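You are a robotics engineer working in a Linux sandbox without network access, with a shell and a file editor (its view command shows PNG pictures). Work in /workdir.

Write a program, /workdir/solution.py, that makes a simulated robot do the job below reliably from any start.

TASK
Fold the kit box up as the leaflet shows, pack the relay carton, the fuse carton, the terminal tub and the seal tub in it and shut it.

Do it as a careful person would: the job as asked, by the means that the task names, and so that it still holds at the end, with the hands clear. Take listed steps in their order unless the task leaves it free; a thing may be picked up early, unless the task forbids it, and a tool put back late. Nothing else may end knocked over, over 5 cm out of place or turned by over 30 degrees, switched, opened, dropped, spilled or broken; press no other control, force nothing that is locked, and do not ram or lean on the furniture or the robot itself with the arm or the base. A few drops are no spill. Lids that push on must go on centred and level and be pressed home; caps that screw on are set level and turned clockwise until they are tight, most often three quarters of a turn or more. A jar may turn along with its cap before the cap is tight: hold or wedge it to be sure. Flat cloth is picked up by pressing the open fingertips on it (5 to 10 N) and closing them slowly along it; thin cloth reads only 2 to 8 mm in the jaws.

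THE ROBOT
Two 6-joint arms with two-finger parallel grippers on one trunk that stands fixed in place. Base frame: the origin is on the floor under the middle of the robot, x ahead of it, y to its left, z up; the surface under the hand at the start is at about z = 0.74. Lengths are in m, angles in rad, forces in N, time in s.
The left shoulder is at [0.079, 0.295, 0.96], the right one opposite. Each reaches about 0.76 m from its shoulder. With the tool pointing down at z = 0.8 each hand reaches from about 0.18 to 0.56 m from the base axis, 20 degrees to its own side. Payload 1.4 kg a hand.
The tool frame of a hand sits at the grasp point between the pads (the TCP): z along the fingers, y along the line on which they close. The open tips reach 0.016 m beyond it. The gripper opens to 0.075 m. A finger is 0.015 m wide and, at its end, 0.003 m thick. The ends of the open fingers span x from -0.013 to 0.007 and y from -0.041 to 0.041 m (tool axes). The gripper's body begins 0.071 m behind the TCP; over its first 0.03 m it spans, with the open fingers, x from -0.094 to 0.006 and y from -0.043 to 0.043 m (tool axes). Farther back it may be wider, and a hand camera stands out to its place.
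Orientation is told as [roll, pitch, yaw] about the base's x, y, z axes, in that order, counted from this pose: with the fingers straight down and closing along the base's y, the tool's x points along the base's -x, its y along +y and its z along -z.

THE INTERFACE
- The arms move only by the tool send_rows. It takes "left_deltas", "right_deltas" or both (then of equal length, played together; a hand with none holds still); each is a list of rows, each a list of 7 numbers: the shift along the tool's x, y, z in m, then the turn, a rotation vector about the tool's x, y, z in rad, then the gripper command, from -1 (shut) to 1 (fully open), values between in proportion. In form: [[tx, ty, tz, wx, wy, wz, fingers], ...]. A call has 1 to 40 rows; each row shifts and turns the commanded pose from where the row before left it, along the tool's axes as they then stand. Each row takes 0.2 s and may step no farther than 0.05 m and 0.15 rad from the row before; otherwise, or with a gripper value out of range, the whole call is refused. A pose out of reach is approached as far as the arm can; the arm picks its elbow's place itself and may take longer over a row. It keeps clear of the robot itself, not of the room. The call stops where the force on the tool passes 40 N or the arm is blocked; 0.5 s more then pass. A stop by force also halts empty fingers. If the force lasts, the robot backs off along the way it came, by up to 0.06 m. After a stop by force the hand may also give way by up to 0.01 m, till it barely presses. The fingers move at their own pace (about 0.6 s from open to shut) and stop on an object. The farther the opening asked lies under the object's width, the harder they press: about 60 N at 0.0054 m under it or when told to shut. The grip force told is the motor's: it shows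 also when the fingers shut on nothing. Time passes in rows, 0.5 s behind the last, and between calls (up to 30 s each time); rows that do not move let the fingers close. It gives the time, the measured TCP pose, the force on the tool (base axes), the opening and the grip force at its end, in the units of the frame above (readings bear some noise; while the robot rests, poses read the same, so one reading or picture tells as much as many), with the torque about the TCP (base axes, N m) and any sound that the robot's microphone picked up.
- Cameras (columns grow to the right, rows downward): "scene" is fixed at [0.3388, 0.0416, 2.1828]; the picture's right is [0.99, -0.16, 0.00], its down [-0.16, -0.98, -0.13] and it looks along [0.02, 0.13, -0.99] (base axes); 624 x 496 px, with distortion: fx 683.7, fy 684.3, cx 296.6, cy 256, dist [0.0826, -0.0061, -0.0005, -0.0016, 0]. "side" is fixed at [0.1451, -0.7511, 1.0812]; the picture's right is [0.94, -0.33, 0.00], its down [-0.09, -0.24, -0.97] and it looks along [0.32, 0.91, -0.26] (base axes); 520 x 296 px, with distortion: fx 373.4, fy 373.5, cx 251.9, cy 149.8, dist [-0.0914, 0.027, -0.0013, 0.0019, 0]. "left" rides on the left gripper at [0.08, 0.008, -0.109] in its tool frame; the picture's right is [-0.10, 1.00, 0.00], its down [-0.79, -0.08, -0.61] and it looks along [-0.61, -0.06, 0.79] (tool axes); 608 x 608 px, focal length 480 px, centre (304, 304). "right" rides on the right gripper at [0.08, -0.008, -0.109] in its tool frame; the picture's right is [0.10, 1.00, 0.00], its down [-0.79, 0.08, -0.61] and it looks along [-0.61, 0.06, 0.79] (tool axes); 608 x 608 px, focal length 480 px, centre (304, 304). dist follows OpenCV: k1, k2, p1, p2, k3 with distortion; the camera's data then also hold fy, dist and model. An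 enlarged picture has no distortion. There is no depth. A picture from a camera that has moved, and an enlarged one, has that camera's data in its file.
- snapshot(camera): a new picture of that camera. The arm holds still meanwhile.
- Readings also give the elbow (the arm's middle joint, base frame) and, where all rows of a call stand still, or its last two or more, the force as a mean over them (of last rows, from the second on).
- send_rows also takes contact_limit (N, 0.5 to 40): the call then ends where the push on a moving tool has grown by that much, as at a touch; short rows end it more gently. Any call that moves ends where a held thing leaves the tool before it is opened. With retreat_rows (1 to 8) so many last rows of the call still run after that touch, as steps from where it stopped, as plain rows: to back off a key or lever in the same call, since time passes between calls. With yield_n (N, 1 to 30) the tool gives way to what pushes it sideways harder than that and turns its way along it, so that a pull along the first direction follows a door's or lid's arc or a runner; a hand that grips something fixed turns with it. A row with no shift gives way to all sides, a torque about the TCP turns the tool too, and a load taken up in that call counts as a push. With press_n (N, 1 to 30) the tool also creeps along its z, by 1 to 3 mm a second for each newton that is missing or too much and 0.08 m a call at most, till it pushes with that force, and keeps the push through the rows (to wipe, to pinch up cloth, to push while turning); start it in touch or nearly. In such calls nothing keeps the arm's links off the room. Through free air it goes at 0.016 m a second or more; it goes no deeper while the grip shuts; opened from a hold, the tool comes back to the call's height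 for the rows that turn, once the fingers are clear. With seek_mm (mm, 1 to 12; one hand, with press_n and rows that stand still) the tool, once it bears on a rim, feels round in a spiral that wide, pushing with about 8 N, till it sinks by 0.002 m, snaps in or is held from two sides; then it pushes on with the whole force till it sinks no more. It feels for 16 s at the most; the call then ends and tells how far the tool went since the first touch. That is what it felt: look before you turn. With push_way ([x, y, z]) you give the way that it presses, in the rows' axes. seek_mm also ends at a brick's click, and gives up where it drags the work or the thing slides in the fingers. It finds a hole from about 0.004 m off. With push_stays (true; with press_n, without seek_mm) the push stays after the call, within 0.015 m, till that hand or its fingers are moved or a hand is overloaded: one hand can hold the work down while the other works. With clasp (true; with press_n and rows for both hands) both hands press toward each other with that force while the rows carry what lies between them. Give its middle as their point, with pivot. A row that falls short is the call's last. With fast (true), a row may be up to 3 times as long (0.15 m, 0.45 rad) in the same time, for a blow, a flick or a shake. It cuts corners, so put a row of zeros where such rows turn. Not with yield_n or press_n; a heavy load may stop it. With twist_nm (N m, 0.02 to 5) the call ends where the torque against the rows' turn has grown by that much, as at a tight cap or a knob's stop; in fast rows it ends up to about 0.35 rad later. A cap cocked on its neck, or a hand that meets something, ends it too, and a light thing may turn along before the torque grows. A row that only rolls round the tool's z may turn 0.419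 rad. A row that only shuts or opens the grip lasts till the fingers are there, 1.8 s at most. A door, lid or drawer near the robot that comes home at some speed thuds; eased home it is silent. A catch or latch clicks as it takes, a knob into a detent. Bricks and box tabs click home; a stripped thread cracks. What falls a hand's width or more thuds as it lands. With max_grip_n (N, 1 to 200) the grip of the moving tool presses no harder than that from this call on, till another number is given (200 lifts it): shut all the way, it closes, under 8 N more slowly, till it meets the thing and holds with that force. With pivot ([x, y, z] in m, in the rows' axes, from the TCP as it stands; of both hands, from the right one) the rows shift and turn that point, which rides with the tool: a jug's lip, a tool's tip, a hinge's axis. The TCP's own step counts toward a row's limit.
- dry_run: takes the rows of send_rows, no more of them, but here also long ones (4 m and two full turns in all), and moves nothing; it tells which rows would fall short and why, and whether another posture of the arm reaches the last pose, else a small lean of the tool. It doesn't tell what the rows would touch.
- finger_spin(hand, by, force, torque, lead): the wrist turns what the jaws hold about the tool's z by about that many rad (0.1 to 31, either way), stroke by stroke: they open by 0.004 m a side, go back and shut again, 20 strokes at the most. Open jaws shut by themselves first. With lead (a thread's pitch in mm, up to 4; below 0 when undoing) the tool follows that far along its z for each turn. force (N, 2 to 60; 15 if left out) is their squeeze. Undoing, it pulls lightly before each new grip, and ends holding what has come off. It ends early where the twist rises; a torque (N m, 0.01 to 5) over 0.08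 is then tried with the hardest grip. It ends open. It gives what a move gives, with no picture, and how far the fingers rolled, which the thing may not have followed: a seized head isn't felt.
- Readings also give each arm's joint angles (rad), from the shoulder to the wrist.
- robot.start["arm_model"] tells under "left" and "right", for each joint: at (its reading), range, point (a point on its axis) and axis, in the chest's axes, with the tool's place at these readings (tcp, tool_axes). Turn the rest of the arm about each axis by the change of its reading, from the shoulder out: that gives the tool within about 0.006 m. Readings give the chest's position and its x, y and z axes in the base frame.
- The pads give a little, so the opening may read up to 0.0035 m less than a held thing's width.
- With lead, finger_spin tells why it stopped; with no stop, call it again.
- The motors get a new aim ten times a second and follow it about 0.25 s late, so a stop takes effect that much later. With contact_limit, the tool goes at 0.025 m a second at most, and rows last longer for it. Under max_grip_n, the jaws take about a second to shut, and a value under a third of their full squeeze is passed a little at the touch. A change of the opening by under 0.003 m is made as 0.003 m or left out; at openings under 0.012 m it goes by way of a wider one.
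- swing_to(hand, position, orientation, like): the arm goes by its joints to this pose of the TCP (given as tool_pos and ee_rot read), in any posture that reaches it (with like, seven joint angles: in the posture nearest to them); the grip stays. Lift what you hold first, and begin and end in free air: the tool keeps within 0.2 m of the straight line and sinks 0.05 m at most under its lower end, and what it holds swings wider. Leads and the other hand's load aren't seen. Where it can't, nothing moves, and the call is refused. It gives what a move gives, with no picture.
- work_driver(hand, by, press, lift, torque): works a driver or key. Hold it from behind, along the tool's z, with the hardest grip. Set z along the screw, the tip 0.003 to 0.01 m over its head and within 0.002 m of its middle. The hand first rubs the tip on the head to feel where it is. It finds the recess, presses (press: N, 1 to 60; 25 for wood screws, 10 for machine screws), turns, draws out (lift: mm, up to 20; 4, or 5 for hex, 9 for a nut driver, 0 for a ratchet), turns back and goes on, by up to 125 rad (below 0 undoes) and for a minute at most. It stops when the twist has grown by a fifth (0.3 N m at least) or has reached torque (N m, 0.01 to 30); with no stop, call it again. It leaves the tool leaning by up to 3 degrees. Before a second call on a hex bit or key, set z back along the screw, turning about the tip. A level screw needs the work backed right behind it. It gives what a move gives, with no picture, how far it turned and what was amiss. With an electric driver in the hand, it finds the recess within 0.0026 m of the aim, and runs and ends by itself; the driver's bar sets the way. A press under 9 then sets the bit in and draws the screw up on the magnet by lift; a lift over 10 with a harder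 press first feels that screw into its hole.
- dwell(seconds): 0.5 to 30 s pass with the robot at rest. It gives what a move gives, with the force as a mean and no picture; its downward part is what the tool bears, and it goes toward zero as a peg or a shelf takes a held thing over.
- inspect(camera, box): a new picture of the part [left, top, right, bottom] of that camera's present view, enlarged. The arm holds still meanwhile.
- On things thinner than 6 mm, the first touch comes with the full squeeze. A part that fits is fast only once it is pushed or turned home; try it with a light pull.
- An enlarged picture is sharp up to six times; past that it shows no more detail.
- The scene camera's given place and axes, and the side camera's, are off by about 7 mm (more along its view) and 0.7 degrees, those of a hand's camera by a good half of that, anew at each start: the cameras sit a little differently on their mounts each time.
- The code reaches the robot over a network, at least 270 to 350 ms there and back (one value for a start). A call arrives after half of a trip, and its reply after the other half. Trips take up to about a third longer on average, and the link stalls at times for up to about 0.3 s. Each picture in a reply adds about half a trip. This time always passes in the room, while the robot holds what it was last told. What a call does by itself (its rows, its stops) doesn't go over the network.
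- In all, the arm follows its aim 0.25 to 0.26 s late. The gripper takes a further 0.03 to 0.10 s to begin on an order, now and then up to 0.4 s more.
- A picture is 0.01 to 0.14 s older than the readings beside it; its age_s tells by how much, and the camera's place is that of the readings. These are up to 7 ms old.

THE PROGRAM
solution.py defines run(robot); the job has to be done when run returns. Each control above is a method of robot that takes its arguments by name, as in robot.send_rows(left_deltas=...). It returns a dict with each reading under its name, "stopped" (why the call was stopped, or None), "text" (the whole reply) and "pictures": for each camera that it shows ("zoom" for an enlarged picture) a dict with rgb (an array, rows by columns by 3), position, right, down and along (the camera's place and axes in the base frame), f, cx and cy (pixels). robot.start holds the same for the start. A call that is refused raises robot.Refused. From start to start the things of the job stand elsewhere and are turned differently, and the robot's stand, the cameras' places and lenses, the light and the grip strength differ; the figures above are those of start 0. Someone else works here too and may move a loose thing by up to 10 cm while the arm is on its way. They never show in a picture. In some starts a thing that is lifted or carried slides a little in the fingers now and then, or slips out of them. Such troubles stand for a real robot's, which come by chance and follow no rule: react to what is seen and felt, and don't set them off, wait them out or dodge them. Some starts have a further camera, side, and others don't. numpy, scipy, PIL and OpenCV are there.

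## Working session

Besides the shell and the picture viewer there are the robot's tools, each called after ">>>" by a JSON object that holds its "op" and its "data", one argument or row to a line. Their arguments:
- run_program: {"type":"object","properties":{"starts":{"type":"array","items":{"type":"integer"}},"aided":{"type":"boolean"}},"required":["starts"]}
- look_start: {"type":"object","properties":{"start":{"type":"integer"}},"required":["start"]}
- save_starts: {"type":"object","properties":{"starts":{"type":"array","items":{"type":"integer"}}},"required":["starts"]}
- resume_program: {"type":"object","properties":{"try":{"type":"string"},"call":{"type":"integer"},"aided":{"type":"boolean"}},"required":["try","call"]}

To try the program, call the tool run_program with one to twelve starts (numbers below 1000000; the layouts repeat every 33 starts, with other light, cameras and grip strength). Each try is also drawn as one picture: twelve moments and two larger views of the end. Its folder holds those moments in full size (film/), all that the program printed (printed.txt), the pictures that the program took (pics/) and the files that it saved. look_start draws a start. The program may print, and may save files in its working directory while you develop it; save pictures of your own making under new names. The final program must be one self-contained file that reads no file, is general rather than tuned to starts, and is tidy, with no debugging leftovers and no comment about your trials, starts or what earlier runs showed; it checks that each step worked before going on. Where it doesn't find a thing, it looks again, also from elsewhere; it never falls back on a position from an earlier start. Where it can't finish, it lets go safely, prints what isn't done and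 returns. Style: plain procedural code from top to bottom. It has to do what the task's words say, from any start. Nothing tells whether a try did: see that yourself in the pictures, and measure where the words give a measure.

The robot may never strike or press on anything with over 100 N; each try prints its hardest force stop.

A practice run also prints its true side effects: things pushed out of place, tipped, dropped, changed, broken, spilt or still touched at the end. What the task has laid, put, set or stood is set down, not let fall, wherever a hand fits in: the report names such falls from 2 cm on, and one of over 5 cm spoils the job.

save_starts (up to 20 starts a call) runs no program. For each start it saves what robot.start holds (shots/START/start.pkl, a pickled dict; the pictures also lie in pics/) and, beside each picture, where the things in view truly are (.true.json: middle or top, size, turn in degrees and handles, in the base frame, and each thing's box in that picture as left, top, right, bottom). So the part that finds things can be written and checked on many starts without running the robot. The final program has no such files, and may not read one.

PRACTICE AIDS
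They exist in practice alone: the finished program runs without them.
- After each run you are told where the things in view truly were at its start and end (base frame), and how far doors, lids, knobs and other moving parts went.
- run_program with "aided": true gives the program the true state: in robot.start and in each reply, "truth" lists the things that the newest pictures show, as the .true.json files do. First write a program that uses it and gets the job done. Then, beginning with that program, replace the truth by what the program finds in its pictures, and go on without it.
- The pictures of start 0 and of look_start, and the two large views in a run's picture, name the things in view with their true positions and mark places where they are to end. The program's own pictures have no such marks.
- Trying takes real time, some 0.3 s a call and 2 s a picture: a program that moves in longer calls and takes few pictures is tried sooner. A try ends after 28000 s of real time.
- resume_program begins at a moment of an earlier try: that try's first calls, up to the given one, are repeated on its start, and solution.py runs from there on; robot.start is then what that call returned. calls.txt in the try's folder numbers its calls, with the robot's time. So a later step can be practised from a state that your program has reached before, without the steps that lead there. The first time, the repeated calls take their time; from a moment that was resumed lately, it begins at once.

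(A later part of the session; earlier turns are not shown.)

>>> {"op": "run_program", "data": {
  "starts": [311,344,377,319,318,324,301,327,300,305,310,315],
  "aided": true
}}

```text
start 311: the program ran to its end; ended at 1584 s after 680 calls; force stops 0; side effects: none; picture: runs/102_start311/film.png
truly, at the start (base frame, m): kit box middle [0.354, -0.181, 0.741], turned -135.0 degrees; relay carton middle [0.291, 0.042, 0.755], turned -63.0 degrees; kit box inside top [0.355, -0.182, 0.743], turned -135.0 degrees; fuse carton middle [0.31, 0.263, 0.75], turned 76.0 degrees; terminal tub middle [0.287, -0.4, 0.753], turned 173.0 degrees; seal tub middle [0.253, -0.337, 0.751], turned -109.0 degrees; kit box inner wall middle [0.256, -0.084, 0.741], turned to 0.0 degrees (shut 90.0, open 0.0); kit box left front ear middle [0.365, -0.04, 0.741], turned to -0.0 degrees (shut 90.0, open 0.0); kit box wall top middle [0.273, -0.101, 0.741], turned to -0.0 degrees (shut 90.0, open 0.0); kit box front wall middle [0.291, -0.119, 0.741], turned to -0.0 degrees (shut 90.0, open 0.0); kit box right back ear middle [0.341, -0.319, 0.741], turned to 0.0 degrees (shut 90.0, open 0.0); kit box left side middle [0.43, -0.104, 0.741], turned to 0.0 degrees (shut 90.0, open 0.0); kit box right lid wing middle [0.409, -0.373, 0.741], turned to 0.0 degrees (shut 90.0, open 0.0); kit box right side middle [0.278, -0.258, 0.741], turned to 0.0 degrees (shut 90.0, open 0.0); kit box right front ear middle [0.214, -0.194, 0.741], turned to -0.0 degrees (shut 90.0, open 0.0); kit box back wall middle [0.417, -0.243, 0.741], turned to -0.0 degrees (shut 90.0, open 0.0)
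truly, at the end (base frame, m): kit box middle [0.36, -0.146, 0.741], turned -94.0 degrees; relay carton middle [0.385, -0.107, 0.758], turned -94.0 degrees; kit box inside top [0.361, -0.146, 0.743], turned -94.0 degrees; fuse carton middle [0.34, -0.107, 0.753], turned 85.0 degrees; terminal tub middle [0.374, -0.193, 0.756], turned 55.0 degrees; seal tub middle [0.333, -0.164, 0.754], turned -5.0 degrees; kit box right front ear middle [0.292, -0.201, 0.763], turned to 89.5 degrees (shut 90.0, open 0.0); kit box wall top middle [0.296, -0.141, 0.785], turned to 78.2 degrees (shut 90.0, open 0.0); kit box right side middle [0.353, -0.233, 0.763], turned to 89.0 degrees (shut 90.0, open 0.0); kit box right lid wing middle [0.358, -0.228, 0.769], turned to 89.7 degrees (shut 90.0, open 0.0); kit box front wall middle [0.293, -0.141, 0.763], turned to 89.5 degrees (shut 90.0, open 0.0); kit box lid flap middle [0.305, -0.142, 0.769], turned to 87.0 degrees (shut 90.0, open 0.0); kit box inner wall middle [0.3, -0.142, 0.765], turned to 100.7 degrees (shut 90.0, open 0.0); kit box lid middle [0.367, -0.147, 0.785], turned to 92.4 degrees (shut 90.0, open 0.0); kit box right back ear middle [0.418, -0.213, 0.763], turned to 89.6 degrees (shut 90.0, open 0.0); kit box left front ear middle [0.301, -0.082, 0.763], turned to 89.5 degrees (shut 90.0, open 0.0)
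truly, parts that move: kit box inner wall turns from 90 (shut) to 0 (open) degrees: 0 at the start, 0 to 109.5 on the way, 100.7 at the end; kit box left front ear turns from 90 (shut) to 0 (open) degrees: -0 at the start, -19 to 144.7 on the way, 89.5 at the end; kit box wall top turns from 90 (shut) to 0 (open) degrees: -0 at the start, -0 to 91.4 on the way, 78.2 at the end; kit box front wall turns from 90 (shut) to 0 (open) degrees: -0 at the start, -0 to 92.5 on the way, 89.5 at the end; kit box right back ear turns from 90 (shut) to 0 (open) degrees: 0 at the start, -13.1 to 153.3 on the way, 89.6 at the end; kit box left side turns from 90 (shut) to 0 (open) degrees: 0 at the start, 0 to 142.7 on the way, 89 at the end; kit box right lid wing turns from 90 (shut) to 0 (open) degrees: 0 at the start, 0 to 167.4 on the way, 89.7 at the end; kit box right side turns from 90 (shut) to 0 (open) degrees: 0 at the start, -0.2 to 140.6 on the way, 89 at the end
done  | rside=89 rfe=90 lfe=90 rbe=90 front=90 top=78 inner=101 lid=92 rwing=90 flap=87 (360 -146 741 y-94 t0)

start 344: the program ran to its end; ended at 1849 s after 780 calls; force stops 0; side effects: none; picture: runs/102_start344/film.png
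truly, at the start (base frame, m): kit box middle [0.354, -0.181, 0.741], turned -135.0 degrees; relay carton middle [0.291, 0.042, 0.755], turned -63.0 degrees; kit box inside top [0.355, -0.182, 0.743], turned -135.0 degrees; fuse carton middle [0.31, 0.263, 0.75], turned 76.0 degrees; terminal tub middle [0.287, -0.4, 0.753], turned 173.0 degrees; seal tub middle [0.253, -0.337, 0.751], turned -109.0 degrees; kit box right side middle [0.278, -0.258, 0.741], turned to 0.0 degrees (shut 90.0, open 0.0); kit box right back ear middle [0.341, -0.319, 0.741], turned to 0.0 degrees (shut 90.0, open 0.0); kit box right front ear middle [0.214, -0.194, 0.741], turned to -0.0 degrees (shut 90.0, open 0.0); kit box back wall middle [0.417, -0.243, 0.741], turned to -0.0 degrees (shut 90.0, open 0.0); kit box front wall middle [0.291, -0.119, 0.741], turned to -0.0 degrees (shut 90.0, open 0.0); kit box right lid wing middle [0.409, -0.373, 0.741], turned to 0.0 degrees (shut 90.0, open 0.0); kit box wall top middle [0.273, -0.101, 0.741], turned to -0.0 degrees (shut 90.0, open 0.0); kit box inner wall middle [0.256, -0.084, 0.741], turned to 0.0 degrees (shut 90.0, open 0.0); kit box lid middle [0.476, -0.301, 0.741], turned to -0.0 degrees (shut 90.0, open 0.0); leaflet middle [0.558, 0.168, 0.873], turned -100.0 degrees
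truly, at the end (base frame, m): kit box middle [0.358, -0.143, 0.741], turned -95.0 degrees; relay carton middle [0.385, -0.104, 0.758], turned -95.0 degrees; kit box inside top [0.359, -0.144, 0.743], turned -95.0 degrees; fuse carton middle [0.338, -0.104, 0.753], turned 85.0 degrees; terminal tub middle [0.374, -0.19, 0.756], turned 63.0 degrees; seal tub middle [0.332, -0.161, 0.754], turned 7.0 degrees; kit box right front ear middle [0.29, -0.198, 0.763], turned to 89.5 degrees (shut 90.0, open 0.0); kit box right side middle [0.351, -0.23, 0.763], turned to 89.1 degrees (shut 90.0, open 0.0); kit box right lid wing middle [0.355, -0.226, 0.769], turned to 89.8 degrees (shut 90.0, open 0.0); kit box wall top middle [0.294, -0.138, 0.785], turned to 79.2 degrees (shut 90.0, open 0.0); kit box front wall middle [0.291, -0.138, 0.763], turned to 89.4 degrees (shut 90.0, open 0.0); kit box lid flap middle [0.303, -0.139, 0.767], turned to 86.6 degrees (shut 90.0, open 0.0); kit box inner wall middle [0.298, -0.139, 0.765], turned to 99.7 degrees (shut 90.0, open 0.0); kit box lid middle [0.365, -0.144, 0.785], turned to 92.9 degrees (shut 90.0, open 0.0); kit box right back ear middle [0.416, -0.211, 0.763], turned to 89.3 degrees (shut 90.0, open 0.0); kit box left front ear middle [0.299, -0.079, 0.763], turned to 89.5 degrees (shut 90.0, open 0.0)
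truly, parts that move: kit box right side turns from 90 (shut) to 0 (open) degrees: 0 at the start, -0.2 to 146.5 on the way, 89.1 at the end; kit box right back ear turns from 90 (shut) to 0 (open) degrees: 0 at the start, -27.9 to 154 on the way, 89.3 at the end; kit box right front ear turns from 90 (shut) to 0 (open) degrees: -0 at the start, -27.9 to 148.1 on the way, 89.5 at the end; kit box back wall turns from 90 (shut) to 0 (open) degrees: -0 at the start, -0.4 to 90.6 on the way, 87 at the end; kit box front wall turns from 90 (shut) to 0 (open) degrees: -0 at the start, -0.1 to 90.8 on the way, 89.4 at the end; kit box right lid wing turns from 90 (shut) to 0 (open) degrees: 0 at the start, 0 to 164.2 on the way, 89.8 at the end; kit box wall top turns from 90 (shut) to 0 (open) degrees: -0 at the start, -0 to 98.5 on the way, 79.2 at the end; kit box inner wall turns from 90 (shut) to 0 (open) degrees: 0 at the start, 0 to 109.6 on the way, 99.7 at the end
done  | rside=89 rfe=90 lfe=90 rbe=89 front=89 top=79 inner=100 lid=93 rwing=90 flap=87 (358 -143 741 y-95 t0)

start 377: the program ran to its end; ended at 1554 s after 728 calls; force stops 0; side effects: none; picture: runs/102_start377/film.png
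truly, at the start (base frame, m): kit box middle [0.354, -0.181, 0.741], turned -135.0 degrees; relay carton middle [0.291, 0.042, 0.755], turned -63.0 degrees; kit box inside top [0.355, -0.182, 0.743], turned -135.0 degrees; fuse carton middle [0.31, 0.263, 0.75], turned 76.0 degrees; terminal tub middle [0.287, -0.4, 0.753], turned 173.0 degrees; seal tub middle [0.253, -0.337, 0.751], turned -109.0 degrees; kit box left front ear middle [0.365, -0.04, 0.741], turned to -0.0 degrees (shut 90.0, open 0.0); kit box inner wall middle [0.256, -0.084, 0.741], turned to 0.0 degrees (shut 90.0, open 0.0); kit box wall top middle [0.273, -0.101, 0.741], turned to -0.0 degrees (shut 90.0, open 0.0); kit box front wall middle [0.291, -0.119, 0.741], turned to -0.0 degrees (shut 90.0, open 0.0); kit box right side middle [0.278, -0.258, 0.741], turned to 0.0 degrees (shut 90.0, open 0.0); kit box right back ear middle [0.341, -0.319, 0.741], turned to 0.0 degrees (shut 90.0, open 0.0); kit box left side middle [0.43, -0.104, 0.741], turned to 0.0 degrees (shut 90.0, open 0.0); kit box right front ear middle [0.214, -0.194, 0.741], turned to -0.0 degrees (shut 90.0, open 0.0); kit box back wall middle [0.417, -0.243, 0.741], turned to -0.0 degrees (shut 90.0, open 0.0); kit box right lid wing middle [0.409, -0.372, 0.741], turned to 0.0 degrees (shut 90.0, open 0.0)
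truly, at the end (base frame, m): kit box middle [0.359, -0.142, 0.741], turned -94.0 degrees; relay carton middle [0.386, -0.104, 0.758], turned -94.0 degrees; kit box inside top [0.361, -0.142, 0.743], turned -94.0 degrees; fuse carton middle [0.34, -0.103, 0.753], turned 86.0 degrees; terminal tub middle [0.373, -0.188, 0.756], turned 58.0 degrees; seal tub middle [0.332, -0.16, 0.754], turned -17.0 degrees; kit box right front ear middle [0.292, -0.197, 0.763], turned to 89.5 degrees (shut 90.0, open 0.0); kit box wall top middle [0.296, -0.137, 0.785], turned to 79.8 degrees (shut 90.0, open 0.0); kit box right side middle [0.353, -0.229, 0.763], turned to 89.0 degrees (shut 90.0, open 0.0); kit box right lid wing middle [0.358, -0.224, 0.769], turned to 91.1 degrees (shut 90.0, open 0.0); kit box front wall middle [0.293, -0.137, 0.763], turned to 89.4 degrees (shut 90.0, open 0.0); kit box lid flap middle [0.304, -0.138, 0.769], turned to 87.1 degrees (shut 90.0, open 0.0); kit box inner wall middle [0.3, -0.138, 0.765], turned to 99.1 degrees (shut 90.0, open 0.0); kit box lid middle [0.367, -0.142, 0.785], turned to 92.3 degrees (shut 90.0, open 0.0); kit box right back ear middle [0.418, -0.209, 0.763], turned to 89.5 degrees (shut 90.0, open 0.0); kit box left front ear middle [0.3, -0.078, 0.763], turned to 89.5 degrees (shut 90.0, open 0.0)
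truly, parts that move: kit box left front ear turns from 90 (shut) to 0 (open) degrees: -0 at the start, -11 to 137 on the way, 89.5 at the end; kit box inner wall turns from 90 (shut) to 0 (open) degrees: 0 at the start, 0 to 108.8 on the way, 99.1 at the end; kit box wall top turns from 90 (shut) to 0 (open) degrees: -0 at the start, -0 to 97.4 on the way, 79.8 at the end; kit box front wall turns from 90 (shut) to 0 (open) degrees: -0 at the start, -0 to 92.2 on the way, 89.4 at the end; kit box right side turns from 90 (shut) to 0 (open) degrees: 0 at the start, -0.1 to 142.3 on the way, 89 at the end; kit box right back ear turns from 90 (shut) to 0 (open) degrees: 0 at the start, -17.9 to 155.4 on the way, 89.5 at the end; kit box left side turns from 90 (shut) to 0 (open) degrees: 0 at the start, -0.1 to 139.6 on the way, 89 at the end; kit box right front ear turns from 90 (shut) to 0 (open) degrees: -0 at the start, -17.9 to 149.1 on the way, 89.5 at the end
done  | rside=89 rfe=90 lfe=90 rbe=90 front=89 top=80 inner=99 lid=92 rwing=91 flap=87 (359 -142 741 y-94 t0)

start 319: the program ran to its end; ended at 1221 s after 539 calls; force stops 0; side effects: none; picture: runs/102_start319/film.png
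truly, at the start (base frame, m): kit box middle [0.318, -0.168, 0.741], turned -92.0 degrees; relay carton middle [0.382, 0.103, 0.755], turned -36.0 degrees; kit box inside top [0.32, -0.168, 0.743], turned -92.0 degrees; fuse carton middle [0.232, 0.05, 0.75], turned -104.0 degrees; terminal tub middle [0.25, -0.416, 0.753], turned 47.0 degrees; seal tub middle [0.489, -0.402, 0.751], turned -142.0 degrees; kit box right side middle [0.315, -0.276, 0.741], turned to 0.0 degrees (shut 90.0, open 0.0); kit box right front ear middle [0.225, -0.273, 0.741], turned to -0.0 degrees (shut 90.0, open 0.0); kit box left front ear middle [0.231, -0.058, 0.741], turned to -0.0 degrees (shut 90.0, open 0.0); kit box left side middle [0.321, -0.06, 0.741], turned to 0.0 degrees (shut 90.0, open 0.0); kit box right back ear middle [0.403, -0.278, 0.741], turned to 0.0 degrees (shut 90.0, open 0.0); kit box left back ear middle [0.409, -0.062, 0.741], turned to 0.0 degrees (shut 90.0, open 0.0); kit box front wall middle [0.23, -0.166, 0.741], turned to -0.0 degrees (shut 90.0, open 0.0); kit box wall top middle [0.205, -0.165, 0.741], turned to -0.0 degrees (shut 90.0, open 0.0); kit box inner wall middle [0.181, -0.164, 0.741], turned to 0.0 degrees (shut 90.0, open 0.0); kit box back wall middle [0.407, -0.17, 0.741], turned to -0.0 degrees (shut 90.0, open 0.0)
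truly, at the end (base frame, m): kit box middle [0.386, -0.009, 0.741], turned -93.0 degrees; relay carton middle [0.413, 0.026, 0.758], turned -94.0 degrees; kit box inside top [0.387, -0.009, 0.743], turned -93.0 degrees; fuse carton middle [0.365, 0.033, 0.753], turned -94.0 degrees; terminal tub middle [0.402, -0.053, 0.756], turned -163.0 degrees; seal tub middle [0.36, -0.029, 0.754], turned 127.0 degrees; kit box right front ear middle [0.319, -0.065, 0.763], turned to 89.5 degrees (shut 90.0, open 0.0); kit box left front ear middle [0.326, 0.054, 0.763], turned to 89.5 degrees (shut 90.0, open 0.0); kit box right side middle [0.381, -0.096, 0.763], turned to 89.4 degrees (shut 90.0, open 0.0); kit box right lid wing middle [0.386, -0.091, 0.767], turned to 90.4 degrees (shut 90.0, open 0.0); kit box left side middle [0.391, 0.078, 0.763], turned to 89.4 degrees (shut 90.0, open 0.0); kit box left lid wing middle [0.395, 0.07, 0.767], turned to 97.4 degrees (shut 90.0, open 0.0); kit box wall top middle [0.322, -0.005, 0.785], turned to 79.9 degrees (shut 90.0, open 0.0); kit box front wall middle [0.319, -0.005, 0.763], turned to 89.4 degrees (shut 90.0, open 0.0); kit box inner wall middle [0.326, -0.006, 0.765], turned to 99.0 degrees (shut 90.0, open 0.0); kit box lid flap middle [0.33, -0.006, 0.764], turned to 85.3 degrees (shut 90.0, open 0.0)
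truly, parts that move: kit box right side turns from 90 (shut) to 0 (open) degrees: 0 at the start, 0 to 144.6 on the way, 89.4 at the end; kit box right front ear turns from 90 (shut) to 0 (open) degrees: -0 at the start, -24.2 to 141 on the way, 89.5 at the end; kit box left front ear turns from 90 (shut) to 0 (open) degrees: -0 at the start, -8.6 to 141.7 on the way, 89.5 at the end; kit box left side turns from 90 (shut) to 0 (open) degrees: 0 at the start, 0 to 138.5 on the way, 89.4 at the end; kit box right back ear turns from 90 (shut) to 0 (open) degrees: 0 at the start, -24.1 to 154.3 on the way, 89.6 at the end; kit box left back ear turns from 90 (shut) to 0 (open) degrees: 0 at the start, -8.5 to 153.4 on the way, 89.4 at the end; kit box front wall turns from 90 (shut) to 0 (open) degrees: -0 at the start, -0 to 92.3 on the way, 89.4 at the end; kit box wall top turns from 90 (shut) to 0 (open) degrees: -0 at the start, -0 to 97.9 on the way, 79.9 at the end
done  | rside=89 lside=89 rfe=90 lfe=90 front=89 top=80 inner=99 rwing=90 lwing=97 flap=85 (386 -9 741 y-93 t0)

start 318: the program ran to its end; ended at 1358 s after 557 calls; force stops 0; side effects: none; picture: runs/102_start318/film.png
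truly, at the start (base frame, m): kit box middle [0.379, -0.038, 0.741], turned -118.0 degrees; relay carton middle [0.502, 0.129, 0.755], turned 65.0 degrees; kit box inside top [0.381, -0.039, 0.743], turned -118.0 degrees; fuse carton middle [0.385, 0.182, 0.75], turned 23.0 degrees; terminal tub middle [0.269, -0.25, 0.753], turned -143.0 degrees; seal tub middle [0.399, -0.343, 0.751], turned -73.0 degrees; kit box right back ear middle [0.407, -0.174, 0.741], turned to 0.0 degrees (shut 90.0, open 0.0); kit box right lid wing middle [0.488, -0.205, 0.741], turned to 0.0 degrees (shut 90.0, open 0.0); kit box right side middle [0.329, -0.134, 0.741], turned to 0.0 degrees (shut 90.0, open 0.0); kit box back wall middle [0.458, -0.079, 0.741], turned to -0.0 degrees (shut 90.0, open 0.0); kit box lid middle [0.531, -0.117, 0.741], turned to -0.0 degrees (shut 90.0, open 0.0); kit box right front ear middle [0.249, -0.092, 0.741], turned to -0.0 degrees (shut 90.0, open 0.0); kit box lid flap middle [0.601, -0.154, 0.741], turned to 0.0 degrees (shut 90.0, open 0.0); kit box front wall middle [0.301, 0.003, 0.741], turned to -0.0 degrees (shut 90.0, open 0.0); kit box wall top middle [0.279, 0.015, 0.741], turned to -0.0 degrees (shut 90.0, open 0.0); kit box left lid wing middle [0.579, -0.032, 0.741], turned to 0.0 degrees (shut 90.0, open 0.0)
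truly, at the end (base frame, m): kit box middle [0.391, 0.001, 0.741], turned -94.0 degrees; relay carton middle [0.421, 0.041, 0.758], turned 86.0 degrees; kit box inside top [0.392, 0.001, 0.743], turned -94.0 degrees; fuse carton middle [0.374, 0.037, 0.753], turned -95.0 degrees; seal tub middle [0.369, -0.015, 0.754], turned 180.0 degrees; kit box left front ear middle [0.332, 0.065, 0.763], turned to 89.5 degrees (shut 90.0, open 0.0); kit box right front ear middle [0.323, -0.054, 0.763], turned to 89.5 degrees (shut 90.0, open 0.0); kit box left side middle [0.397, 0.087, 0.763], turned to 89.1 degrees (shut 90.0, open 0.0); kit box right side middle [0.384, -0.086, 0.763], turned to 89.1 degrees (shut 90.0, open 0.0); kit box left lid wing middle [0.401, 0.08, 0.769], turned to 96.8 degrees (shut 90.0, open 0.0); kit box right lid wing middle [0.389, -0.08, 0.768], turned to 95.5 degrees (shut 90.0, open 0.0); kit box wall top middle [0.327, 0.005, 0.785], turned to 79.0 degrees (shut 90.0, open 0.0); kit box front wall middle [0.324, 0.006, 0.763], turned to 89.4 degrees (shut 90.0, open 0.0); kit box inner wall middle [0.331, 0.005, 0.765], turned to 99.9 degrees (shut 90.0, open 0.0); kit box lid flap middle [0.336, 0.005, 0.767], turned to 86.5 degrees (shut 90.0, open 0.0); kit box lid middle [0.398, 0.0, 0.784], turned to 92.9 degrees (shut 90.0, open 0.0)
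truly, parts that move: kit box right back ear turns from 90 (shut) to 0 (open) degrees: 0 at the start, -19.7 to 153.8 on the way, 89.6 at the end; kit box right lid wing turns from 90 (shut) to 0 (open) degrees: 0 at the start, 0 to 162.1 on the way, 95.5 at the end; kit box right side turns from 90 (shut) to 0 (open) degrees: 0 at the start, 0 to 143 on the way, 89.1 at the end; kit box back wall turns from 90 (shut) to 0 (open) degrees: -0 at the start, -0.4 to 90.6 on the way, 87.1 at the end; kit box lid turns from 90 (shut) to 0 (open) degrees: -0 at the start, -0 to 92.9 on the way, 92.9 at the end; kit box right front ear turns from 90 (shut) to 0 (open) degrees: -0 at the start, -19.8 to 145 on the way, 89.5 at the end; kit box lid flap turns from 90 (shut) to 0 (open) degrees: 0 at the start, -1.4 to 116.9 on the way, 86.5 at the end; kit box front wall turns from 90 (shut) to 0 (open) degrees: -0 at the start, -0 to 91.7 on the way, 89.4 at the end
done  | rside=89 lside=89 rfe=90 lfe=90 front=89 top=79 inner=100 rwing=96 lwing=97 flap=86 (391 1 741 y-94 t0)

start 324: the program ran to its end; ended at 1247 s after 531 calls; force stops 0; side effects: none; picture: runs/102_start324/film.png
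truly, at the start (base frame, m): kit box middle [0.465, -0.22, 0.741], turned -90.0 degrees; relay carton middle [0.461, 0.196, 0.755], turned -62.0 degrees; kit box inside top [0.467, -0.22, 0.743], turned -90.0 degrees; fuse carton middle [0.349, 0.018, 0.75], turned -109.0 degrees; terminal tub middle [0.41, -0.432, 0.753], turned 106.0 degrees; seal tub middle [0.274, -0.354, 0.751], turned -154.0 degrees; kit box inner wall middle [0.327, -0.221, 0.741], turned to 0.0 degrees (shut 90.0, open 0.0); kit box wall top middle [0.352, -0.221, 0.741], turned to -0.0 degrees (shut 90.0, open 0.0); kit box front wall middle [0.377, -0.221, 0.741], turned to -0.0 degrees (shut 90.0, open 0.0); kit box right front ear middle [0.375, -0.329, 0.741], turned to -0.0 degrees (shut 90.0, open 0.0); kit box left front ear middle [0.374, -0.113, 0.741], turned to -0.0 degrees (shut 90.0, open 0.0); kit box right side middle [0.466, -0.329, 0.741], turned to 0.0 degrees (shut 90.0, open 0.0); kit box left side middle [0.464, -0.112, 0.741], turned to 0.0 degrees (shut 90.0, open 0.0); kit box back wall middle [0.553, -0.22, 0.741], turned to -0.0 degrees (shut 90.0, open 0.0); kit box right back ear middle [0.553, -0.328, 0.741], turned to 0.0 degrees (shut 90.0, open 0.0); kit box left back ear middle [0.552, -0.112, 0.741], turned to 0.0 degrees (shut 90.0, open 0.0)
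truly, at the end (base frame, m): kit box middle [0.373, -0.003, 0.741], turned -90.0 degrees; relay carton middle [0.394, 0.039, 0.758], turned -90.0 degrees; kit box inside top [0.375, -0.003, 0.743], turned -90.0 degrees; fuse carton middle [0.348, 0.034, 0.753], turned -91.0 degrees; terminal tub middle [0.394, -0.051, 0.756], turned -42.0 degrees; seal tub middle [0.349, -0.024, 0.754], turned 103.0 degrees; kit box left front ear middle [0.31, 0.057, 0.763], turned to 89.5 degrees (shut 90.0, open 0.0); kit box right front ear middle [0.31, -0.063, 0.763], turned to 89.5 degrees (shut 90.0, open 0.0); kit box left side middle [0.374, 0.084, 0.763], turned to 89.1 degrees (shut 90.0, open 0.0); kit box left lid wing middle [0.378, 0.077, 0.768], turned to 97.6 degrees (shut 90.0, open 0.0); kit box right side middle [0.373, -0.09, 0.763], turned to 89.1 degrees (shut 90.0, open 0.0); kit box right lid wing middle [0.378, -0.083, 0.768], turned to 95.8 degrees (shut 90.0, open 0.0); kit box wall top middle [0.31, -0.003, 0.785], turned to 79.5 degrees (shut 90.0, open 0.0); kit box front wall middle [0.306, -0.003, 0.763], turned to 89.4 degrees (shut 90.0, open 0.0); kit box inner wall middle [0.314, -0.003, 0.765], turned to 99.4 degrees (shut 90.0, open 0.0); kit box lid flap middle [0.318, -0.003, 0.767], turned to 86.4 degrees (shut 90.0, open 0.0)
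truly, parts that move: kit box inner wall turns from 90 (shut) to 0 (open) degrees: 0 at the start, 0 to 110.9 on the way, 99.4 at the end; kit box wall top turns from 90 (shut) to 0 (open) degrees: -0 at the start, -0 to 98.4 on the way, 79.5 at the end; kit box front wall turns from 90 (shut) to 0 (open) degrees: -0 at the start, -0 to 91.7 on the way, 89.4 at the end; kit box right front ear turns from 90 (shut) to 0 (open) degrees: -0 at the start, -15.3 to 150.5 on the way, 89.5 at the end; kit box left front ear turns from 90 (shut) to 0 (open) degrees: -0 at the start, -16 to 141.4 on the way, 89.5 at the end; kit box right side turns from 90 (shut) to 0 (open) degrees: 0 at the start, 0 to 141.6 on the way, 89.1 at the end; kit box left side turns from 90 (shut) to 0 (open) degrees: 0 at the start, -0.1 to 141.7 on the way, 89.1 at the end; kit box back wall turns from 90 (shut) to 0 (open) degrees: -0 at the start, -0.4 to 90.7 on the way, 87.1 at the end
done  | rside=89 lside=89 rfe=90 lfe=90 front=89 top=80 inner=99 rwing=96 lwing=98 flap=86 (373 -3 741 y-90 t0)

start 301: the program ran to its end; ended at 1249 s after 529 calls; force stops 0; side effects: none; picture: runs/102_start301/film.png
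truly, at the start (base frame, m): kit box middle [0.365, -0.086, 0.741], turned -95.0 degrees; relay carton middle [0.383, 0.11, 0.755], turned 104.0 degrees; kit box inside top [0.367, -0.086, 0.743], turned -95.0 degrees; fuse carton middle [0.391, 0.245, 0.75], turned 31.0 degrees; terminal tub middle [0.304, -0.295, 0.753], turned 93.0 degrees; seal tub middle [0.492, -0.377, 0.751], turned -161.0 degrees; kit box left front ear middle [0.286, 0.03, 0.741], turned to -0.0 degrees (shut 90.0, open 0.0); kit box left side middle [0.375, 0.022, 0.741], turned to 0.0 degrees (shut 90.0, open 0.0); kit box left back ear middle [0.463, 0.013, 0.741], turned to 0.0 degrees (shut 90.0, open 0.0); kit box front wall middle [0.277, -0.077, 0.741], turned to -0.0 degrees (shut 90.0, open 0.0); kit box right front ear middle [0.265, -0.185, 0.741], turned to -0.0 degrees (shut 90.0, open 0.0); kit box wall top middle [0.253, -0.075, 0.741], turned to -0.0 degrees (shut 90.0, open 0.0); kit box inner wall middle [0.228, -0.073, 0.741], turned to -0.0 degrees (shut 90.0, open 0.0); kit box right side middle [0.355, -0.193, 0.741], turned to 0.0 degrees (shut 90.0, open 0.0); kit box back wall middle [0.453, -0.094, 0.741], turned to -0.0 degrees (shut 90.0, open 0.0); kit box right back ear middle [0.442, -0.201, 0.741], turned to 0.0 degrees (shut 90.0, open 0.0)
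truly, at the end (base frame, m): kit box middle [0.385, -0.001, 0.741], turned -93.0 degrees; relay carton middle [0.411, 0.034, 0.758], turned 85.0 degrees; kit box inside top [0.387, -0.001, 0.743], turned -93.0 degrees; fuse carton middle [0.364, 0.036, 0.753], turned -94.0 degrees; terminal tub middle [0.404, -0.051, 0.756], turned 8.0 degrees; seal tub middle [0.362, -0.018, 0.754], turned 99.0 degrees; kit box left front ear middle [0.325, 0.062, 0.763], turned to 89.5 degrees (shut 90.0, open 0.0); kit box right front ear middle [0.318, -0.057, 0.763], turned to 89.5 degrees (shut 90.0, open 0.0); kit box right side middle [0.38, -0.088, 0.763], turned to 89.0 degrees (shut 90.0, open 0.0); kit box right lid wing middle [0.385, -0.082, 0.769], turned to 94.8 degrees (shut 90.0, open 0.0); kit box left side middle [0.39, 0.086, 0.763], turned to 89.0 degrees (shut 90.0, open 0.0); kit box left lid wing middle [0.394, 0.079, 0.769], turned to 96.3 degrees (shut 90.0, open 0.0); kit box wall top middle [0.322, 0.002, 0.785], turned to 79.3 degrees (shut 90.0, open 0.0); kit box front wall middle [0.318, 0.003, 0.763], turned to 89.4 degrees (shut 90.0, open 0.0); kit box lid flap middle [0.33, 0.002, 0.768], turned to 87.0 degrees (shut 90.0, open 0.0); kit box inner wall middle [0.325, 0.002, 0.765], turned to 99.6 degrees (shut 90.0, open 0.0)
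truly, parts that move: kit box left front ear turns from 90 (shut) to 0 (open) degrees: -0 at the start, -18.9 to 141.6 on the way, 89.5 at the end; kit box left side turns from 90 (shut) to 0 (open) degrees: 0 at the start, -0.1 to 142.7 on the way, 89 at the end; kit box left back ear turns from 90 (shut) to 0 (open) degrees: 0 at the start, -18.9 to 156.1 on the way, 89.3 at the end; kit box front wall turns from 90 (shut) to 0 (open) degrees: -0 at the start, -0 to 91.2 on the way, 89.4 at the end; kit box right front ear turns from 90 (shut) to 0 (open) degrees: -0 at the start, -24 to 145.8 on the way, 89.5 at the end; kit box wall top turns from 90 (shut) to 0 (open) degrees: -0 at the start, -0 to 98.4 on the way, 79.3 at the end; kit box inner wall turns from 90 (shut) to 0 (open) degrees: -0 at the start, -0 to 109.7 on the way, 99.6 at the end; kit box right side turns from 90 (shut) to 0 (open) degrees: 0 at the start, -0.1 to 144.5 on the way, 89 at the end
done  | rside=89 lside=89 rfe=90 lfe=90 front=89 top=79 inner=100 rwing=95 lwing=96 flap=87 (385 -1 741 y-93 t0)

start 327: the program ran to its end; ended at 1381 s after 582 calls; force stops 0; side effects: none; picture: runs/102_start327/film.png
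truly, at the start (base frame, m): kit box middle [0.37, -0.126, 0.741], turned -115.0 degrees; relay carton middle [0.413, 0.096, 0.755], turned 112.0 degrees; kit box inside top [0.372, -0.127, 0.743], turned -115.0 degrees; fuse carton middle [0.271, 0.19, 0.75], turned -34.0 degrees; terminal tub middle [0.327, -0.334, 0.753], turned -169.0 degrees; seal tub middle [0.354, -0.423, 0.751], turned -105.0 degrees; kit box left front ear middle [0.335, 0.01, 0.741], turned to -0.0 degrees (shut 90.0, open 0.0); kit box inner wall middle [0.246, -0.067, 0.741], turned to 0.0 degrees (shut 90.0, open 0.0); kit box wall top middle [0.268, -0.077, 0.741], turned to -0.0 degrees (shut 90.0, open 0.0); kit box front wall middle [0.291, -0.088, 0.741], turned to -0.0 degrees (shut 90.0, open 0.0); kit box right side middle [0.324, -0.224, 0.741], turned to 0.0 degrees (shut 90.0, open 0.0); kit box left side middle [0.417, -0.028, 0.741], turned to 0.0 degrees (shut 90.0, open 0.0); kit box right front ear middle [0.243, -0.185, 0.741], turned to -0.0 degrees (shut 90.0, open 0.0); kit box right back ear middle [0.403, -0.261, 0.741], turned to 0.0 degrees (shut 90.0, open 0.0); kit box back wall middle [0.45, -0.164, 0.741], turned to -0.0 degrees (shut 90.0, open 0.0); kit box right lid wing middle [0.486, -0.289, 0.741], turned to 0.0 degrees (shut 90.0, open 0.0)
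truly, at the end (base frame, m): kit box middle [0.384, -0.004, 0.741], turned -92.0 degrees; relay carton middle [0.408, 0.031, 0.758], turned 91.0 degrees; kit box inside top [0.386, -0.004, 0.743], turned -92.0 degrees; fuse carton middle [0.36, 0.036, 0.753], turned -92.0 degrees; terminal tub middle [0.403, -0.05, 0.756], turned 96.0 degrees; seal tub middle [0.361, -0.023, 0.754], turned 78.0 degrees; kit box left front ear middle [0.322, 0.057, 0.763], turned to 89.5 degrees (shut 90.0, open 0.0); kit box right front ear middle [0.319, -0.062, 0.763], turned to 89.5 degrees (shut 90.0, open 0.0); kit box left side middle [0.386, 0.082, 0.763], turned to 89.0 degrees (shut 90.0, open 0.0); kit box left lid wing middle [0.391, 0.076, 0.769], turned to 97.0 degrees (shut 90.0, open 0.0); kit box right side middle [0.382, -0.091, 0.763], turned to 89.0 degrees (shut 90.0, open 0.0); kit box right lid wing middle [0.386, -0.084, 0.769], turned to 97.4 degrees (shut 90.0, open 0.0); kit box wall top middle [0.32, -0.003, 0.785], turned to 79.1 degrees (shut 90.0, open 0.0); kit box front wall middle [0.317, -0.002, 0.763], turned to 89.4 degrees (shut 90.0, open 0.0); kit box lid flap middle [0.329, -0.003, 0.769], turned to 87.0 degrees (shut 90.0, open 0.0); kit box inner wall middle [0.324, -0.003, 0.765], turned to 99.8 degrees (shut 90.0, open 0.0)
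truly, parts that move: kit box left front ear turns from 90 (shut) to 0 (open) degrees: -0 at the start, -16.4 to 143.4 on the way, 89.5 at the end; kit box inner wall turns from 90 (shut) to 0 (open) degrees: 0 at the start, 0 to 110.3 on the way, 99.8 at the end; kit box wall top turns from 90 (shut) to 0 (open) degrees: -0 at the start, -0 to 98 on the way, 79.1 at the end; kit box front wall turns from 90 (shut) to 0 (open) degrees: -0 at the start, -0 to 91 on the way, 89.4 at the end; kit box right side turns from 90 (shut) to 0 (open) degrees: 0 at the start, 0 to 144.7 on the way, 89 at the end; kit box left side turns from 90 (shut) to 0 (open) degrees: 0 at the start, 0 to 141.8 on the way, 89 at the end; kit box right front ear turns from 90 (shut) to 0 (open) degrees: -0 at the start, -24.4 to 147.5 on the way, 89.5 at the end; kit box right back ear turns from 90 (shut) to 0 (open) degrees: 0 at the start, -24.4 to 158.1 on the way, 89.3 at the end
done  | rside=89 lside=89 rfe=90 lfe=90 front=89 top=79 inner=100 rwing=97 lwing=97 flap=87 (384 -4 741 y-92 t0)

start 300: the program ran to its end; ended at 1172 s after 506 calls; force stops 0; side effects: none; picture: runs/102_start300/film.png
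truly, at the start (base frame, m): kit box middle [0.423, -0.036, 0.741], turned -80.0 degrees; relay carton middle [0.474, 0.204, 0.755], turned 44.0 degrees; kit box inside top [0.425, -0.035, 0.743], turned -80.0 degrees; fuse carton middle [0.354, 0.131, 0.75], turned 147.0 degrees; terminal tub middle [0.435, -0.233, 0.753], turned -59.0 degrees; seal tub middle [0.307, -0.234, 0.751], turned -17.0 degrees; kit box right front ear middle [0.353, -0.158, 0.741], turned to -0.0 degrees (shut 90.0, open 0.0); kit box inner wall middle [0.287, -0.059, 0.741], turned to 0.0 degrees (shut 90.0, open 0.0); kit box wall top middle [0.312, -0.055, 0.741], turned to -0.0 degrees (shut 90.0, open 0.0); kit box front wall middle [0.336, -0.051, 0.741], turned to -0.0 degrees (shut 90.0, open 0.0); kit box right side middle [0.442, -0.142, 0.741], turned to 0.0 degrees (shut 90.0, open 0.0); kit box left front ear middle [0.315, 0.055, 0.741], turned to -0.0 degrees (shut 90.0, open 0.0); kit box left side middle [0.404, 0.071, 0.741], turned to 0.0 degrees (shut 90.0, open 0.0); kit box right back ear middle [0.528, -0.127, 0.741], turned to 0.0 degrees (shut 90.0, open 0.0); kit box back wall middle [0.51, -0.021, 0.741], turned to -0.0 degrees (shut 90.0, open 0.0); kit box left back ear middle [0.491, 0.086, 0.741], turned to 0.0 degrees (shut 90.0, open 0.0)
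truly, at the end (base frame, m): kit box middle [0.37, 0.006, 0.741], turned -88.0 degrees; relay carton middle [0.389, 0.051, 0.758], turned -87.0 degrees; kit box inside top [0.372, 0.006, 0.743], turned -88.0 degrees; fuse carton middle [0.344, 0.044, 0.753], turned 92.0 degrees; terminal tub middle [0.39, -0.04, 0.756], turned 173.0 degrees; seal tub middle [0.346, -0.014, 0.754], turned -104.0 degrees; kit box left front ear middle [0.305, 0.064, 0.763], turned to 89.5 degrees (shut 90.0, open 0.0); kit box left side middle [0.367, 0.093, 0.763], turned to 89.0 degrees (shut 90.0, open 0.0); kit box left lid wing middle [0.372, 0.086, 0.769], turned to 98.0 degrees (shut 90.0, open 0.0); kit box right front ear middle [0.308, -0.056, 0.763], turned to 89.5 degrees (shut 90.0, open 0.0); kit box right side middle [0.372, -0.081, 0.763], turned to 89.0 degrees (shut 90.0, open 0.0); kit box right lid wing middle [0.376, -0.074, 0.769], turned to 95.4 degrees (shut 90.0, open 0.0); kit box wall top middle [0.306, 0.004, 0.785], turned to 80.0 degrees (shut 90.0, open 0.0); kit box front wall middle [0.303, 0.004, 0.763], turned to 89.4 degrees (shut 90.0, open 0.0); kit box lid flap middle [0.315, 0.004, 0.768], turned to 86.8 degrees (shut 90.0, open 0.0); kit box inner wall middle [0.31, 0.004, 0.765], turned to 98.9 degrees (shut 90.0, open 0.0)
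truly, parts that move: kit box right front ear turns from 90 (shut) to 0 (open) degrees: -0 at the start, -21.3 to 143.6 on the way, 89.5 at the end; kit box inner wall turns from 90 (shut) to 0 (open) degrees: 0 at the start, 0 to 109.6 on the way, 98.9 at the end; kit box wall top turns from 90 (shut) to 0 (open) degrees: -0 at the start, -0 to 98.5 on the way, 80 at the end; kit box front wall turns from 90 (shut) to 0 (open) degrees: -0 at the start, -0 to 91.6 on the way, 89.4 at the end; kit box right side turns from 90 (shut) to 0 (open) degrees: 0 at the start, -0.1 to 143.5 on the way, 89 at the end; kit box left front ear turns from 90 (shut) to 0 (open) degrees: -0 at the start, -24.9 to 136.6 on the way, 89.5 at the end; kit box left side turns from 90 (shut) to 0 (open) degrees: 0 at the start, 0 to 144.9 on the way, 89 at the end; kit box right back ear turns from 90 (shut) to 0 (open) degrees: 0 at the start, -21.2 to 155 on the way, 89.3 at the end
done  | rside=89 lside=89 rfe=90 lfe=90 front=89 top=80 inner=99 rwing=95 lwing=98 flap=87 (370 6 741 y-88 t0)

start 305: the program ran to its end; ended at 1241 s after 519 calls; force stops 0; side effects: none; picture: runs/102_start305/film.png
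truly, at the start (base frame, m): kit box middle [0.429, -0.05, 0.741], turned -77.0 degrees; relay carton middle [0.413, 0.197, 0.755], turned 99.0 degrees; kit box inside top [0.43, -0.049, 0.743], turned -77.0 degrees; fuse carton middle [0.369, 0.124, 0.75], turned -120.0 degrees; terminal tub middle [0.423, -0.262, 0.753], turned 120.0 degrees; seal tub middle [0.575, -0.207, 0.751], turned 97.0 degrees; kit box right front ear middle [0.365, -0.175, 0.741], turned to -0.0 degrees (shut 90.0, open 0.0); kit box left front ear middle [0.316, 0.035, 0.741], turned to -0.0 degrees (shut 90.0, open 0.0); kit box left side middle [0.404, 0.056, 0.741], turned to 0.0 degrees (shut 90.0, open 0.0); kit box right side middle [0.453, -0.155, 0.741], turned to 0.0 degrees (shut 90.0, open 0.0); kit box front wall middle [0.343, -0.069, 0.741], turned to -0.0 degrees (shut 90.0, open 0.0); kit box wall top middle [0.318, -0.075, 0.741], turned to -0.0 degrees (shut 90.0, open 0.0); kit box inner wall middle [0.294, -0.081, 0.741], turned to -0.0 degrees (shut 90.0, open 0.0); kit box left back ear middle [0.49, 0.075, 0.741], turned to 0.0 degrees (shut 90.0, open 0.0); kit box right back ear middle [0.538, -0.135, 0.741], turned to 0.0 degrees (shut 90.0, open 0.0); kit box back wall middle [0.515, -0.03, 0.741], turned to -0.0 degrees (shut 90.0, open 0.0)
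truly, at the end (base frame, m): kit box middle [0.372, 0.005, 0.741], turned -90.0 degrees; relay carton middle [0.394, 0.04, 0.758], turned 92.0 degrees; kit box inside top [0.374, 0.005, 0.743], turned -90.0 degrees; fuse carton middle [0.346, 0.038, 0.753], turned -90.0 degrees; terminal tub middle [0.391, -0.039, 0.756], turned 25.0 degrees; seal tub middle [0.346, -0.014, 0.754], turned 17.0 degrees; kit box right front ear middle [0.309, -0.055, 0.763], turned to 89.5 degrees (shut 90.0, open 0.0); kit box left front ear middle [0.308, 0.064, 0.763], turned to 89.5 degrees (shut 90.0, open 0.0); kit box right side middle [0.372, -0.082, 0.763], turned to 89.1 degrees (shut 90.0, open 0.0); kit box left side middle [0.371, 0.092, 0.763], turned to 89.1 degrees (shut 90.0, open 0.0); kit box right lid wing middle [0.377, -0.075, 0.769], turned to 99.0 degrees (shut 90.0, open 0.0); kit box left lid wing middle [0.376, 0.086, 0.769], turned to 93.6 degrees (shut 90.0, open 0.0); kit box wall top middle [0.308, 0.005, 0.785], turned to 79.4 degrees (shut 90.0, open 0.0); kit box front wall middle [0.305, 0.005, 0.763], turned to 89.4 degrees (shut 90.0, open 0.0); kit box inner wall middle [0.312, 0.005, 0.765], turned to 99.5 degrees (shut 90.0, open 0.0); kit box lid flap middle [0.317, 0.005, 0.767], turned to 86.7 degrees (shut 90.0, open 0.0)
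truly, parts that move: kit box right front ear turns from 90 (shut) to 0 (open) degrees: -0 at the start, -20.8 to 141.1 on the way, 89.5 at the end; kit box left front ear turns from 90 (shut) to 0 (open) degrees: -0 at the start, -27 to 132.7 on the way, 89.5 at the end; kit box left side turns from 90 (shut) to 0 (open) degrees: 0 at the start, -0.1 to 145.6 on the way, 89.1 at the end; kit box right side turns from 90 (shut) to 0 (open) degrees: 0 at the start, 0 to 143.4 on the way, 89.1 at the end; kit box front wall turns from 90 (shut) to 0 (open) degrees: -0 at the start, -0 to 92.8 on the way, 89.4 at the end; kit box wall top turns from 90 (shut) to 0 (open) degrees: -0 at the start, -0 to 97.5 on the way, 79.4 at the end; kit box inner wall turns from 90 (shut) to 0 (open) degrees: -0 at the start, -0 to 110.5 on the way, 99.5 at the end; kit box left back ear turns from 90 (shut) to 0 (open) degrees: 0 at the start, -26.9 to 156.3 on the way, 89.6 at the end
done  | rside=89 lside=89 rfe=90 lfe=90 front=89 top=79 inner=100 rwing=99 lwing=94 flap=87 (372 5 741 y-90 t0)

start 310: the program ran to its end; ended at 1247 s after 528 calls; force stops 0; side effects: none; picture: runs/102_start310/film.png
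truly, at the start (base frame, m): kit box middle [0.466, -0.166, 0.741], turned 33.0 degrees; relay carton middle [0.527, 0.093, 0.755], turned 128.0 degrees; kit box inside top [0.465, -0.165, 0.743], turned 33.0 degrees; fuse carton middle [0.441, 0.222, 0.75], turned -175.0 degrees; terminal tub middle [0.442, -0.395, 0.753], turned -168.0 degrees; seal tub middle [0.375, -0.433, 0.751], turned -33.0 degrees; kit box left side middle [0.375, -0.226, 0.741], turned to 0.0 degrees (shut 90.0, open 0.0); kit box left front ear middle [0.425, -0.301, 0.741], turned to -0.0 degrees (shut 90.0, open 0.0); kit box left back ear middle [0.327, -0.152, 0.741], turned to 0.0 degrees (shut 90.0, open 0.0); kit box front wall middle [0.514, -0.24, 0.741], turned to -0.0 degrees (shut 90.0, open 0.0); kit box wall top middle [0.528, -0.261, 0.741], turned to -0.0 degrees (shut 90.0, open 0.0); kit box back wall middle [0.417, -0.092, 0.741], turned to -0.0 degrees (shut 90.0, open 0.0); kit box inner wall middle [0.541, -0.281, 0.741], turned to 0.0 degrees (shut 90.0, open 0.0); kit box left lid wing middle [0.288, -0.075, 0.741], turned to 0.0 degrees (shut 90.0, open 0.0); kit box lid middle [0.371, -0.023, 0.741], turned to -0.0 degrees (shut 90.0, open 0.0); kit box right side middle [0.556, -0.107, 0.741], turned to 0.0 degrees (shut 90.0, open 0.0)
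truly, at the end (base frame, m): kit box middle [0.379, 0.007, 0.741], turned -92.0 degrees; relay carton middle [0.403, 0.045, 0.758], turned 89.0 degrees; kit box inside top [0.381, 0.007, 0.743], turned -92.0 degrees; fuse carton middle [0.358, 0.043, 0.753], turned 88.0 degrees; terminal tub middle [0.4, -0.043, 0.756], turned 85.0 degrees; seal tub middle [0.355, -0.016, 0.754], turned -113.0 degrees; kit box left front ear middle [0.317, 0.069, 0.763], turned to 89.5 degrees (shut 90.0, open 0.0); kit box left side middle [0.381, 0.094, 0.763], turned to 89.0 degrees (shut 90.0, open 0.0); kit box left lid wing middle [0.386, 0.087, 0.769], turned to 98.3 degrees (shut 90.0, open 0.0); kit box right front ear middle [0.314, -0.051, 0.763], turned to 89.5 degrees (shut 90.0, open 0.0); kit box right side middle [0.377, -0.08, 0.763], turned to 89.0 degrees (shut 90.0, open 0.0); kit box right lid wing middle [0.381, -0.074, 0.769], turned to 94.2 degrees (shut 90.0, open 0.0); kit box wall top middle [0.316, 0.009, 0.785], turned to 79.1 degrees (shut 90.0, open 0.0); kit box front wall middle [0.312, 0.009, 0.763], turned to 89.4 degrees (shut 90.0, open 0.0); kit box lid flap middle [0.324, 0.009, 0.768], turned to 86.8 degrees (shut 90.0, open 0.0); kit box inner wall middle [0.319, 0.009, 0.765], turned to 99.7 degrees (shut 90.0, open 0.0)
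truly, parts that move: kit box left side turns from 90 (shut) to 0 (open) degrees: 0 at the start, 0 to 140.4 on the way, 89 at the end; kit box left front ear turns from 90 (shut) to 0 (open) degrees: -0 at the start, -12.7 to 145.8 on the way, 89.5 at the end; kit box left back ear turns from 90 (shut) to 0 (open) degrees: 0 at the start, -12.7 to 153 on the way, 89.3 at the end; kit box front wall turns from 90 (shut) to 0 (open) degrees: -0 at the start, -0 to 92.7 on the way, 89.4 at the end; kit box wall top turns from 90 (shut) to 0 (open) degrees: -0 at the start, -0 to 96.6 on the way, 79.1 at the end; kit box back wall turns from 90 (shut) to 0 (open) degrees: -0 at the start, -0.4 to 90.6 on the way, 87.1 at the end; kit box inner wall turns from 90 (shut) to 0 (open) degrees: 0 at the start, 0 to 109.3 on the way, 99.7 at the end; kit box left lid wing turns from 90 (shut) to 0 (open) degrees: 0 at the start, 0 to 166.6 on the way, 98.3 at the end
done  | rside=89 lside=89 rfe=90 lfe=90 front=89 top=79 inner=100 rwing=94 lwing=98 flap=87 (379 7 741 y-92 t0)

start 315: the program ran to its end; ended at 1372 s after 605 calls; force stops 0; side effects: none; picture: runs/102_start315/film.png
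truly, at the start (base frame, m): kit box middle [0.511, -0.034, 0.741], turned 72.0 degrees; relay carton middle [0.543, 0.194, 0.755], turned 133.0 degrees; kit box inside top [0.51, -0.033, 0.743], turned 72.0 degrees; fuse carton middle [0.495, 0.266, 0.75], turned -152.0 degrees; terminal tub middle [0.584, -0.355, 0.753], turned -117.0 degrees; seal tub middle [0.489, -0.255, 0.751], turned -57.0 degrees; kit box right lid wing middle [0.376, 0.113, 0.741], turned to 0.0 degrees (shut 90.0, open 0.0); kit box lid flap middle [0.274, 0.043, 0.741], turned to -0.0 degrees (shut 90.0, open 0.0); kit box lid middle [0.348, 0.019, 0.741], turned to -0.0 degrees (shut 90.0, open 0.0); kit box left lid wing middle [0.316, -0.073, 0.741], turned to 0.0 degrees (shut 90.0, open 0.0); kit box right back ear middle [0.461, 0.096, 0.741], turned to 0.0 degrees (shut 90.0, open 0.0); kit box left back ear middle [0.395, -0.109, 0.741], turned to 0.0 degrees (shut 90.0, open 0.0); kit box back wall middle [0.427, -0.007, 0.741], turned to -0.0 degrees (shut 90.0, open 0.0); kit box left side middle [0.478, -0.137, 0.741], turned to 0.0 degrees (shut 90.0, open 0.0); kit box right side middle [0.545, 0.069, 0.741], turned to 0.0 degrees (shut 90.0, open 0.0); kit box left front ear middle [0.564, -0.164, 0.741], turned to -0.0 degrees (shut 90.0, open 0.0)
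truly, at the end (base frame, m): kit box middle [0.377, 0.011, 0.741], turned -91.0 degrees; relay carton middle [0.398, 0.046, 0.758], turned 89.0 degrees; kit box inside top [0.379, 0.011, 0.743], turned -91.0 degrees; fuse carton middle [0.351, 0.047, 0.753], turned 89.0 degrees; terminal tub middle [0.396, -0.032, 0.756], turned 107.0 degrees; seal tub middle [0.352, -0.005, 0.754], turned -162.0 degrees; kit box left front ear middle [0.314, 0.072, 0.763], turned to 89.5 degrees (shut 90.0, open 0.0); kit box left side middle [0.378, 0.098, 0.763], turned to 89.0 degrees (shut 90.0, open 0.0); kit box left lid wing middle [0.382, 0.091, 0.769], turned to 96.3 degrees (shut 90.0, open 0.0); kit box right front ear middle [0.313, -0.048, 0.763], turned to 89.5 degrees (shut 90.0, open 0.0); kit box right side middle [0.376, -0.076, 0.763], turned to 89.0 degrees (shut 90.0, open 0.0); kit box right lid wing middle [0.38, -0.069, 0.769], turned to 96.1 degrees (shut 90.0, open 0.0); kit box wall top middle [0.314, 0.012, 0.785], turned to 78.2 degrees (shut 90.0, open 0.0); kit box front wall middle [0.31, 0.012, 0.763], turned to 89.5 degrees (shut 90.0, open 0.0); kit box lid flap middle [0.322, 0.012, 0.769], turned to 87.1 degrees (shut 90.0, open 0.0); kit box inner wall middle [0.317, 0.012, 0.765], turned to 100.7 degrees (shut 90.0, open 0.0)
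truly, parts that move: kit box right lid wing turns from 90 (shut) to 0 (open) degrees: 0 at the start, 0 to 164.1 on the way, 96.1 at the end; kit box lid flap turns from 90 (shut) to 0 (open) degrees: -0 at the start, -1.4 to 115.4 on the way, 87.1 at the end; kit box lid turns from 90 (shut) to 0 (open) degrees: -0 at the start, -0 to 92.3 on the way, 92.3 at the end; kit box left lid wing turns from 90 (shut) to 0 (open) degrees: 0 at the start, 0 to 164.4 on the way, 96.3 at the end; kit box right back ear turns from 90 (shut) to 0 (open) degrees: 0 at the start, -22.8 to 155.6 on the way, 89.4 at the end; kit box left back ear turns from 90 (shut) to 0 (open) degrees: 0 at the start, -18.2 to 154.6 on the way, 89.4 at the end; kit box back wall turns from 90 (shut) to 0 (open) degrees: -0 at the start, -0.5 to 90.6 on the way, 87 at the end; kit box left side turns from 90 (shut) to 0 (open) degrees: 0 at the start, 0 to 142.5 on the way, 89 at the end
done  | rside=89 lside=89 rfe=90 lfe=90 front=90 top=78 inner=101 rwing=96 lwing=96 flap=87 (377 11 741 y-91 t0)
```

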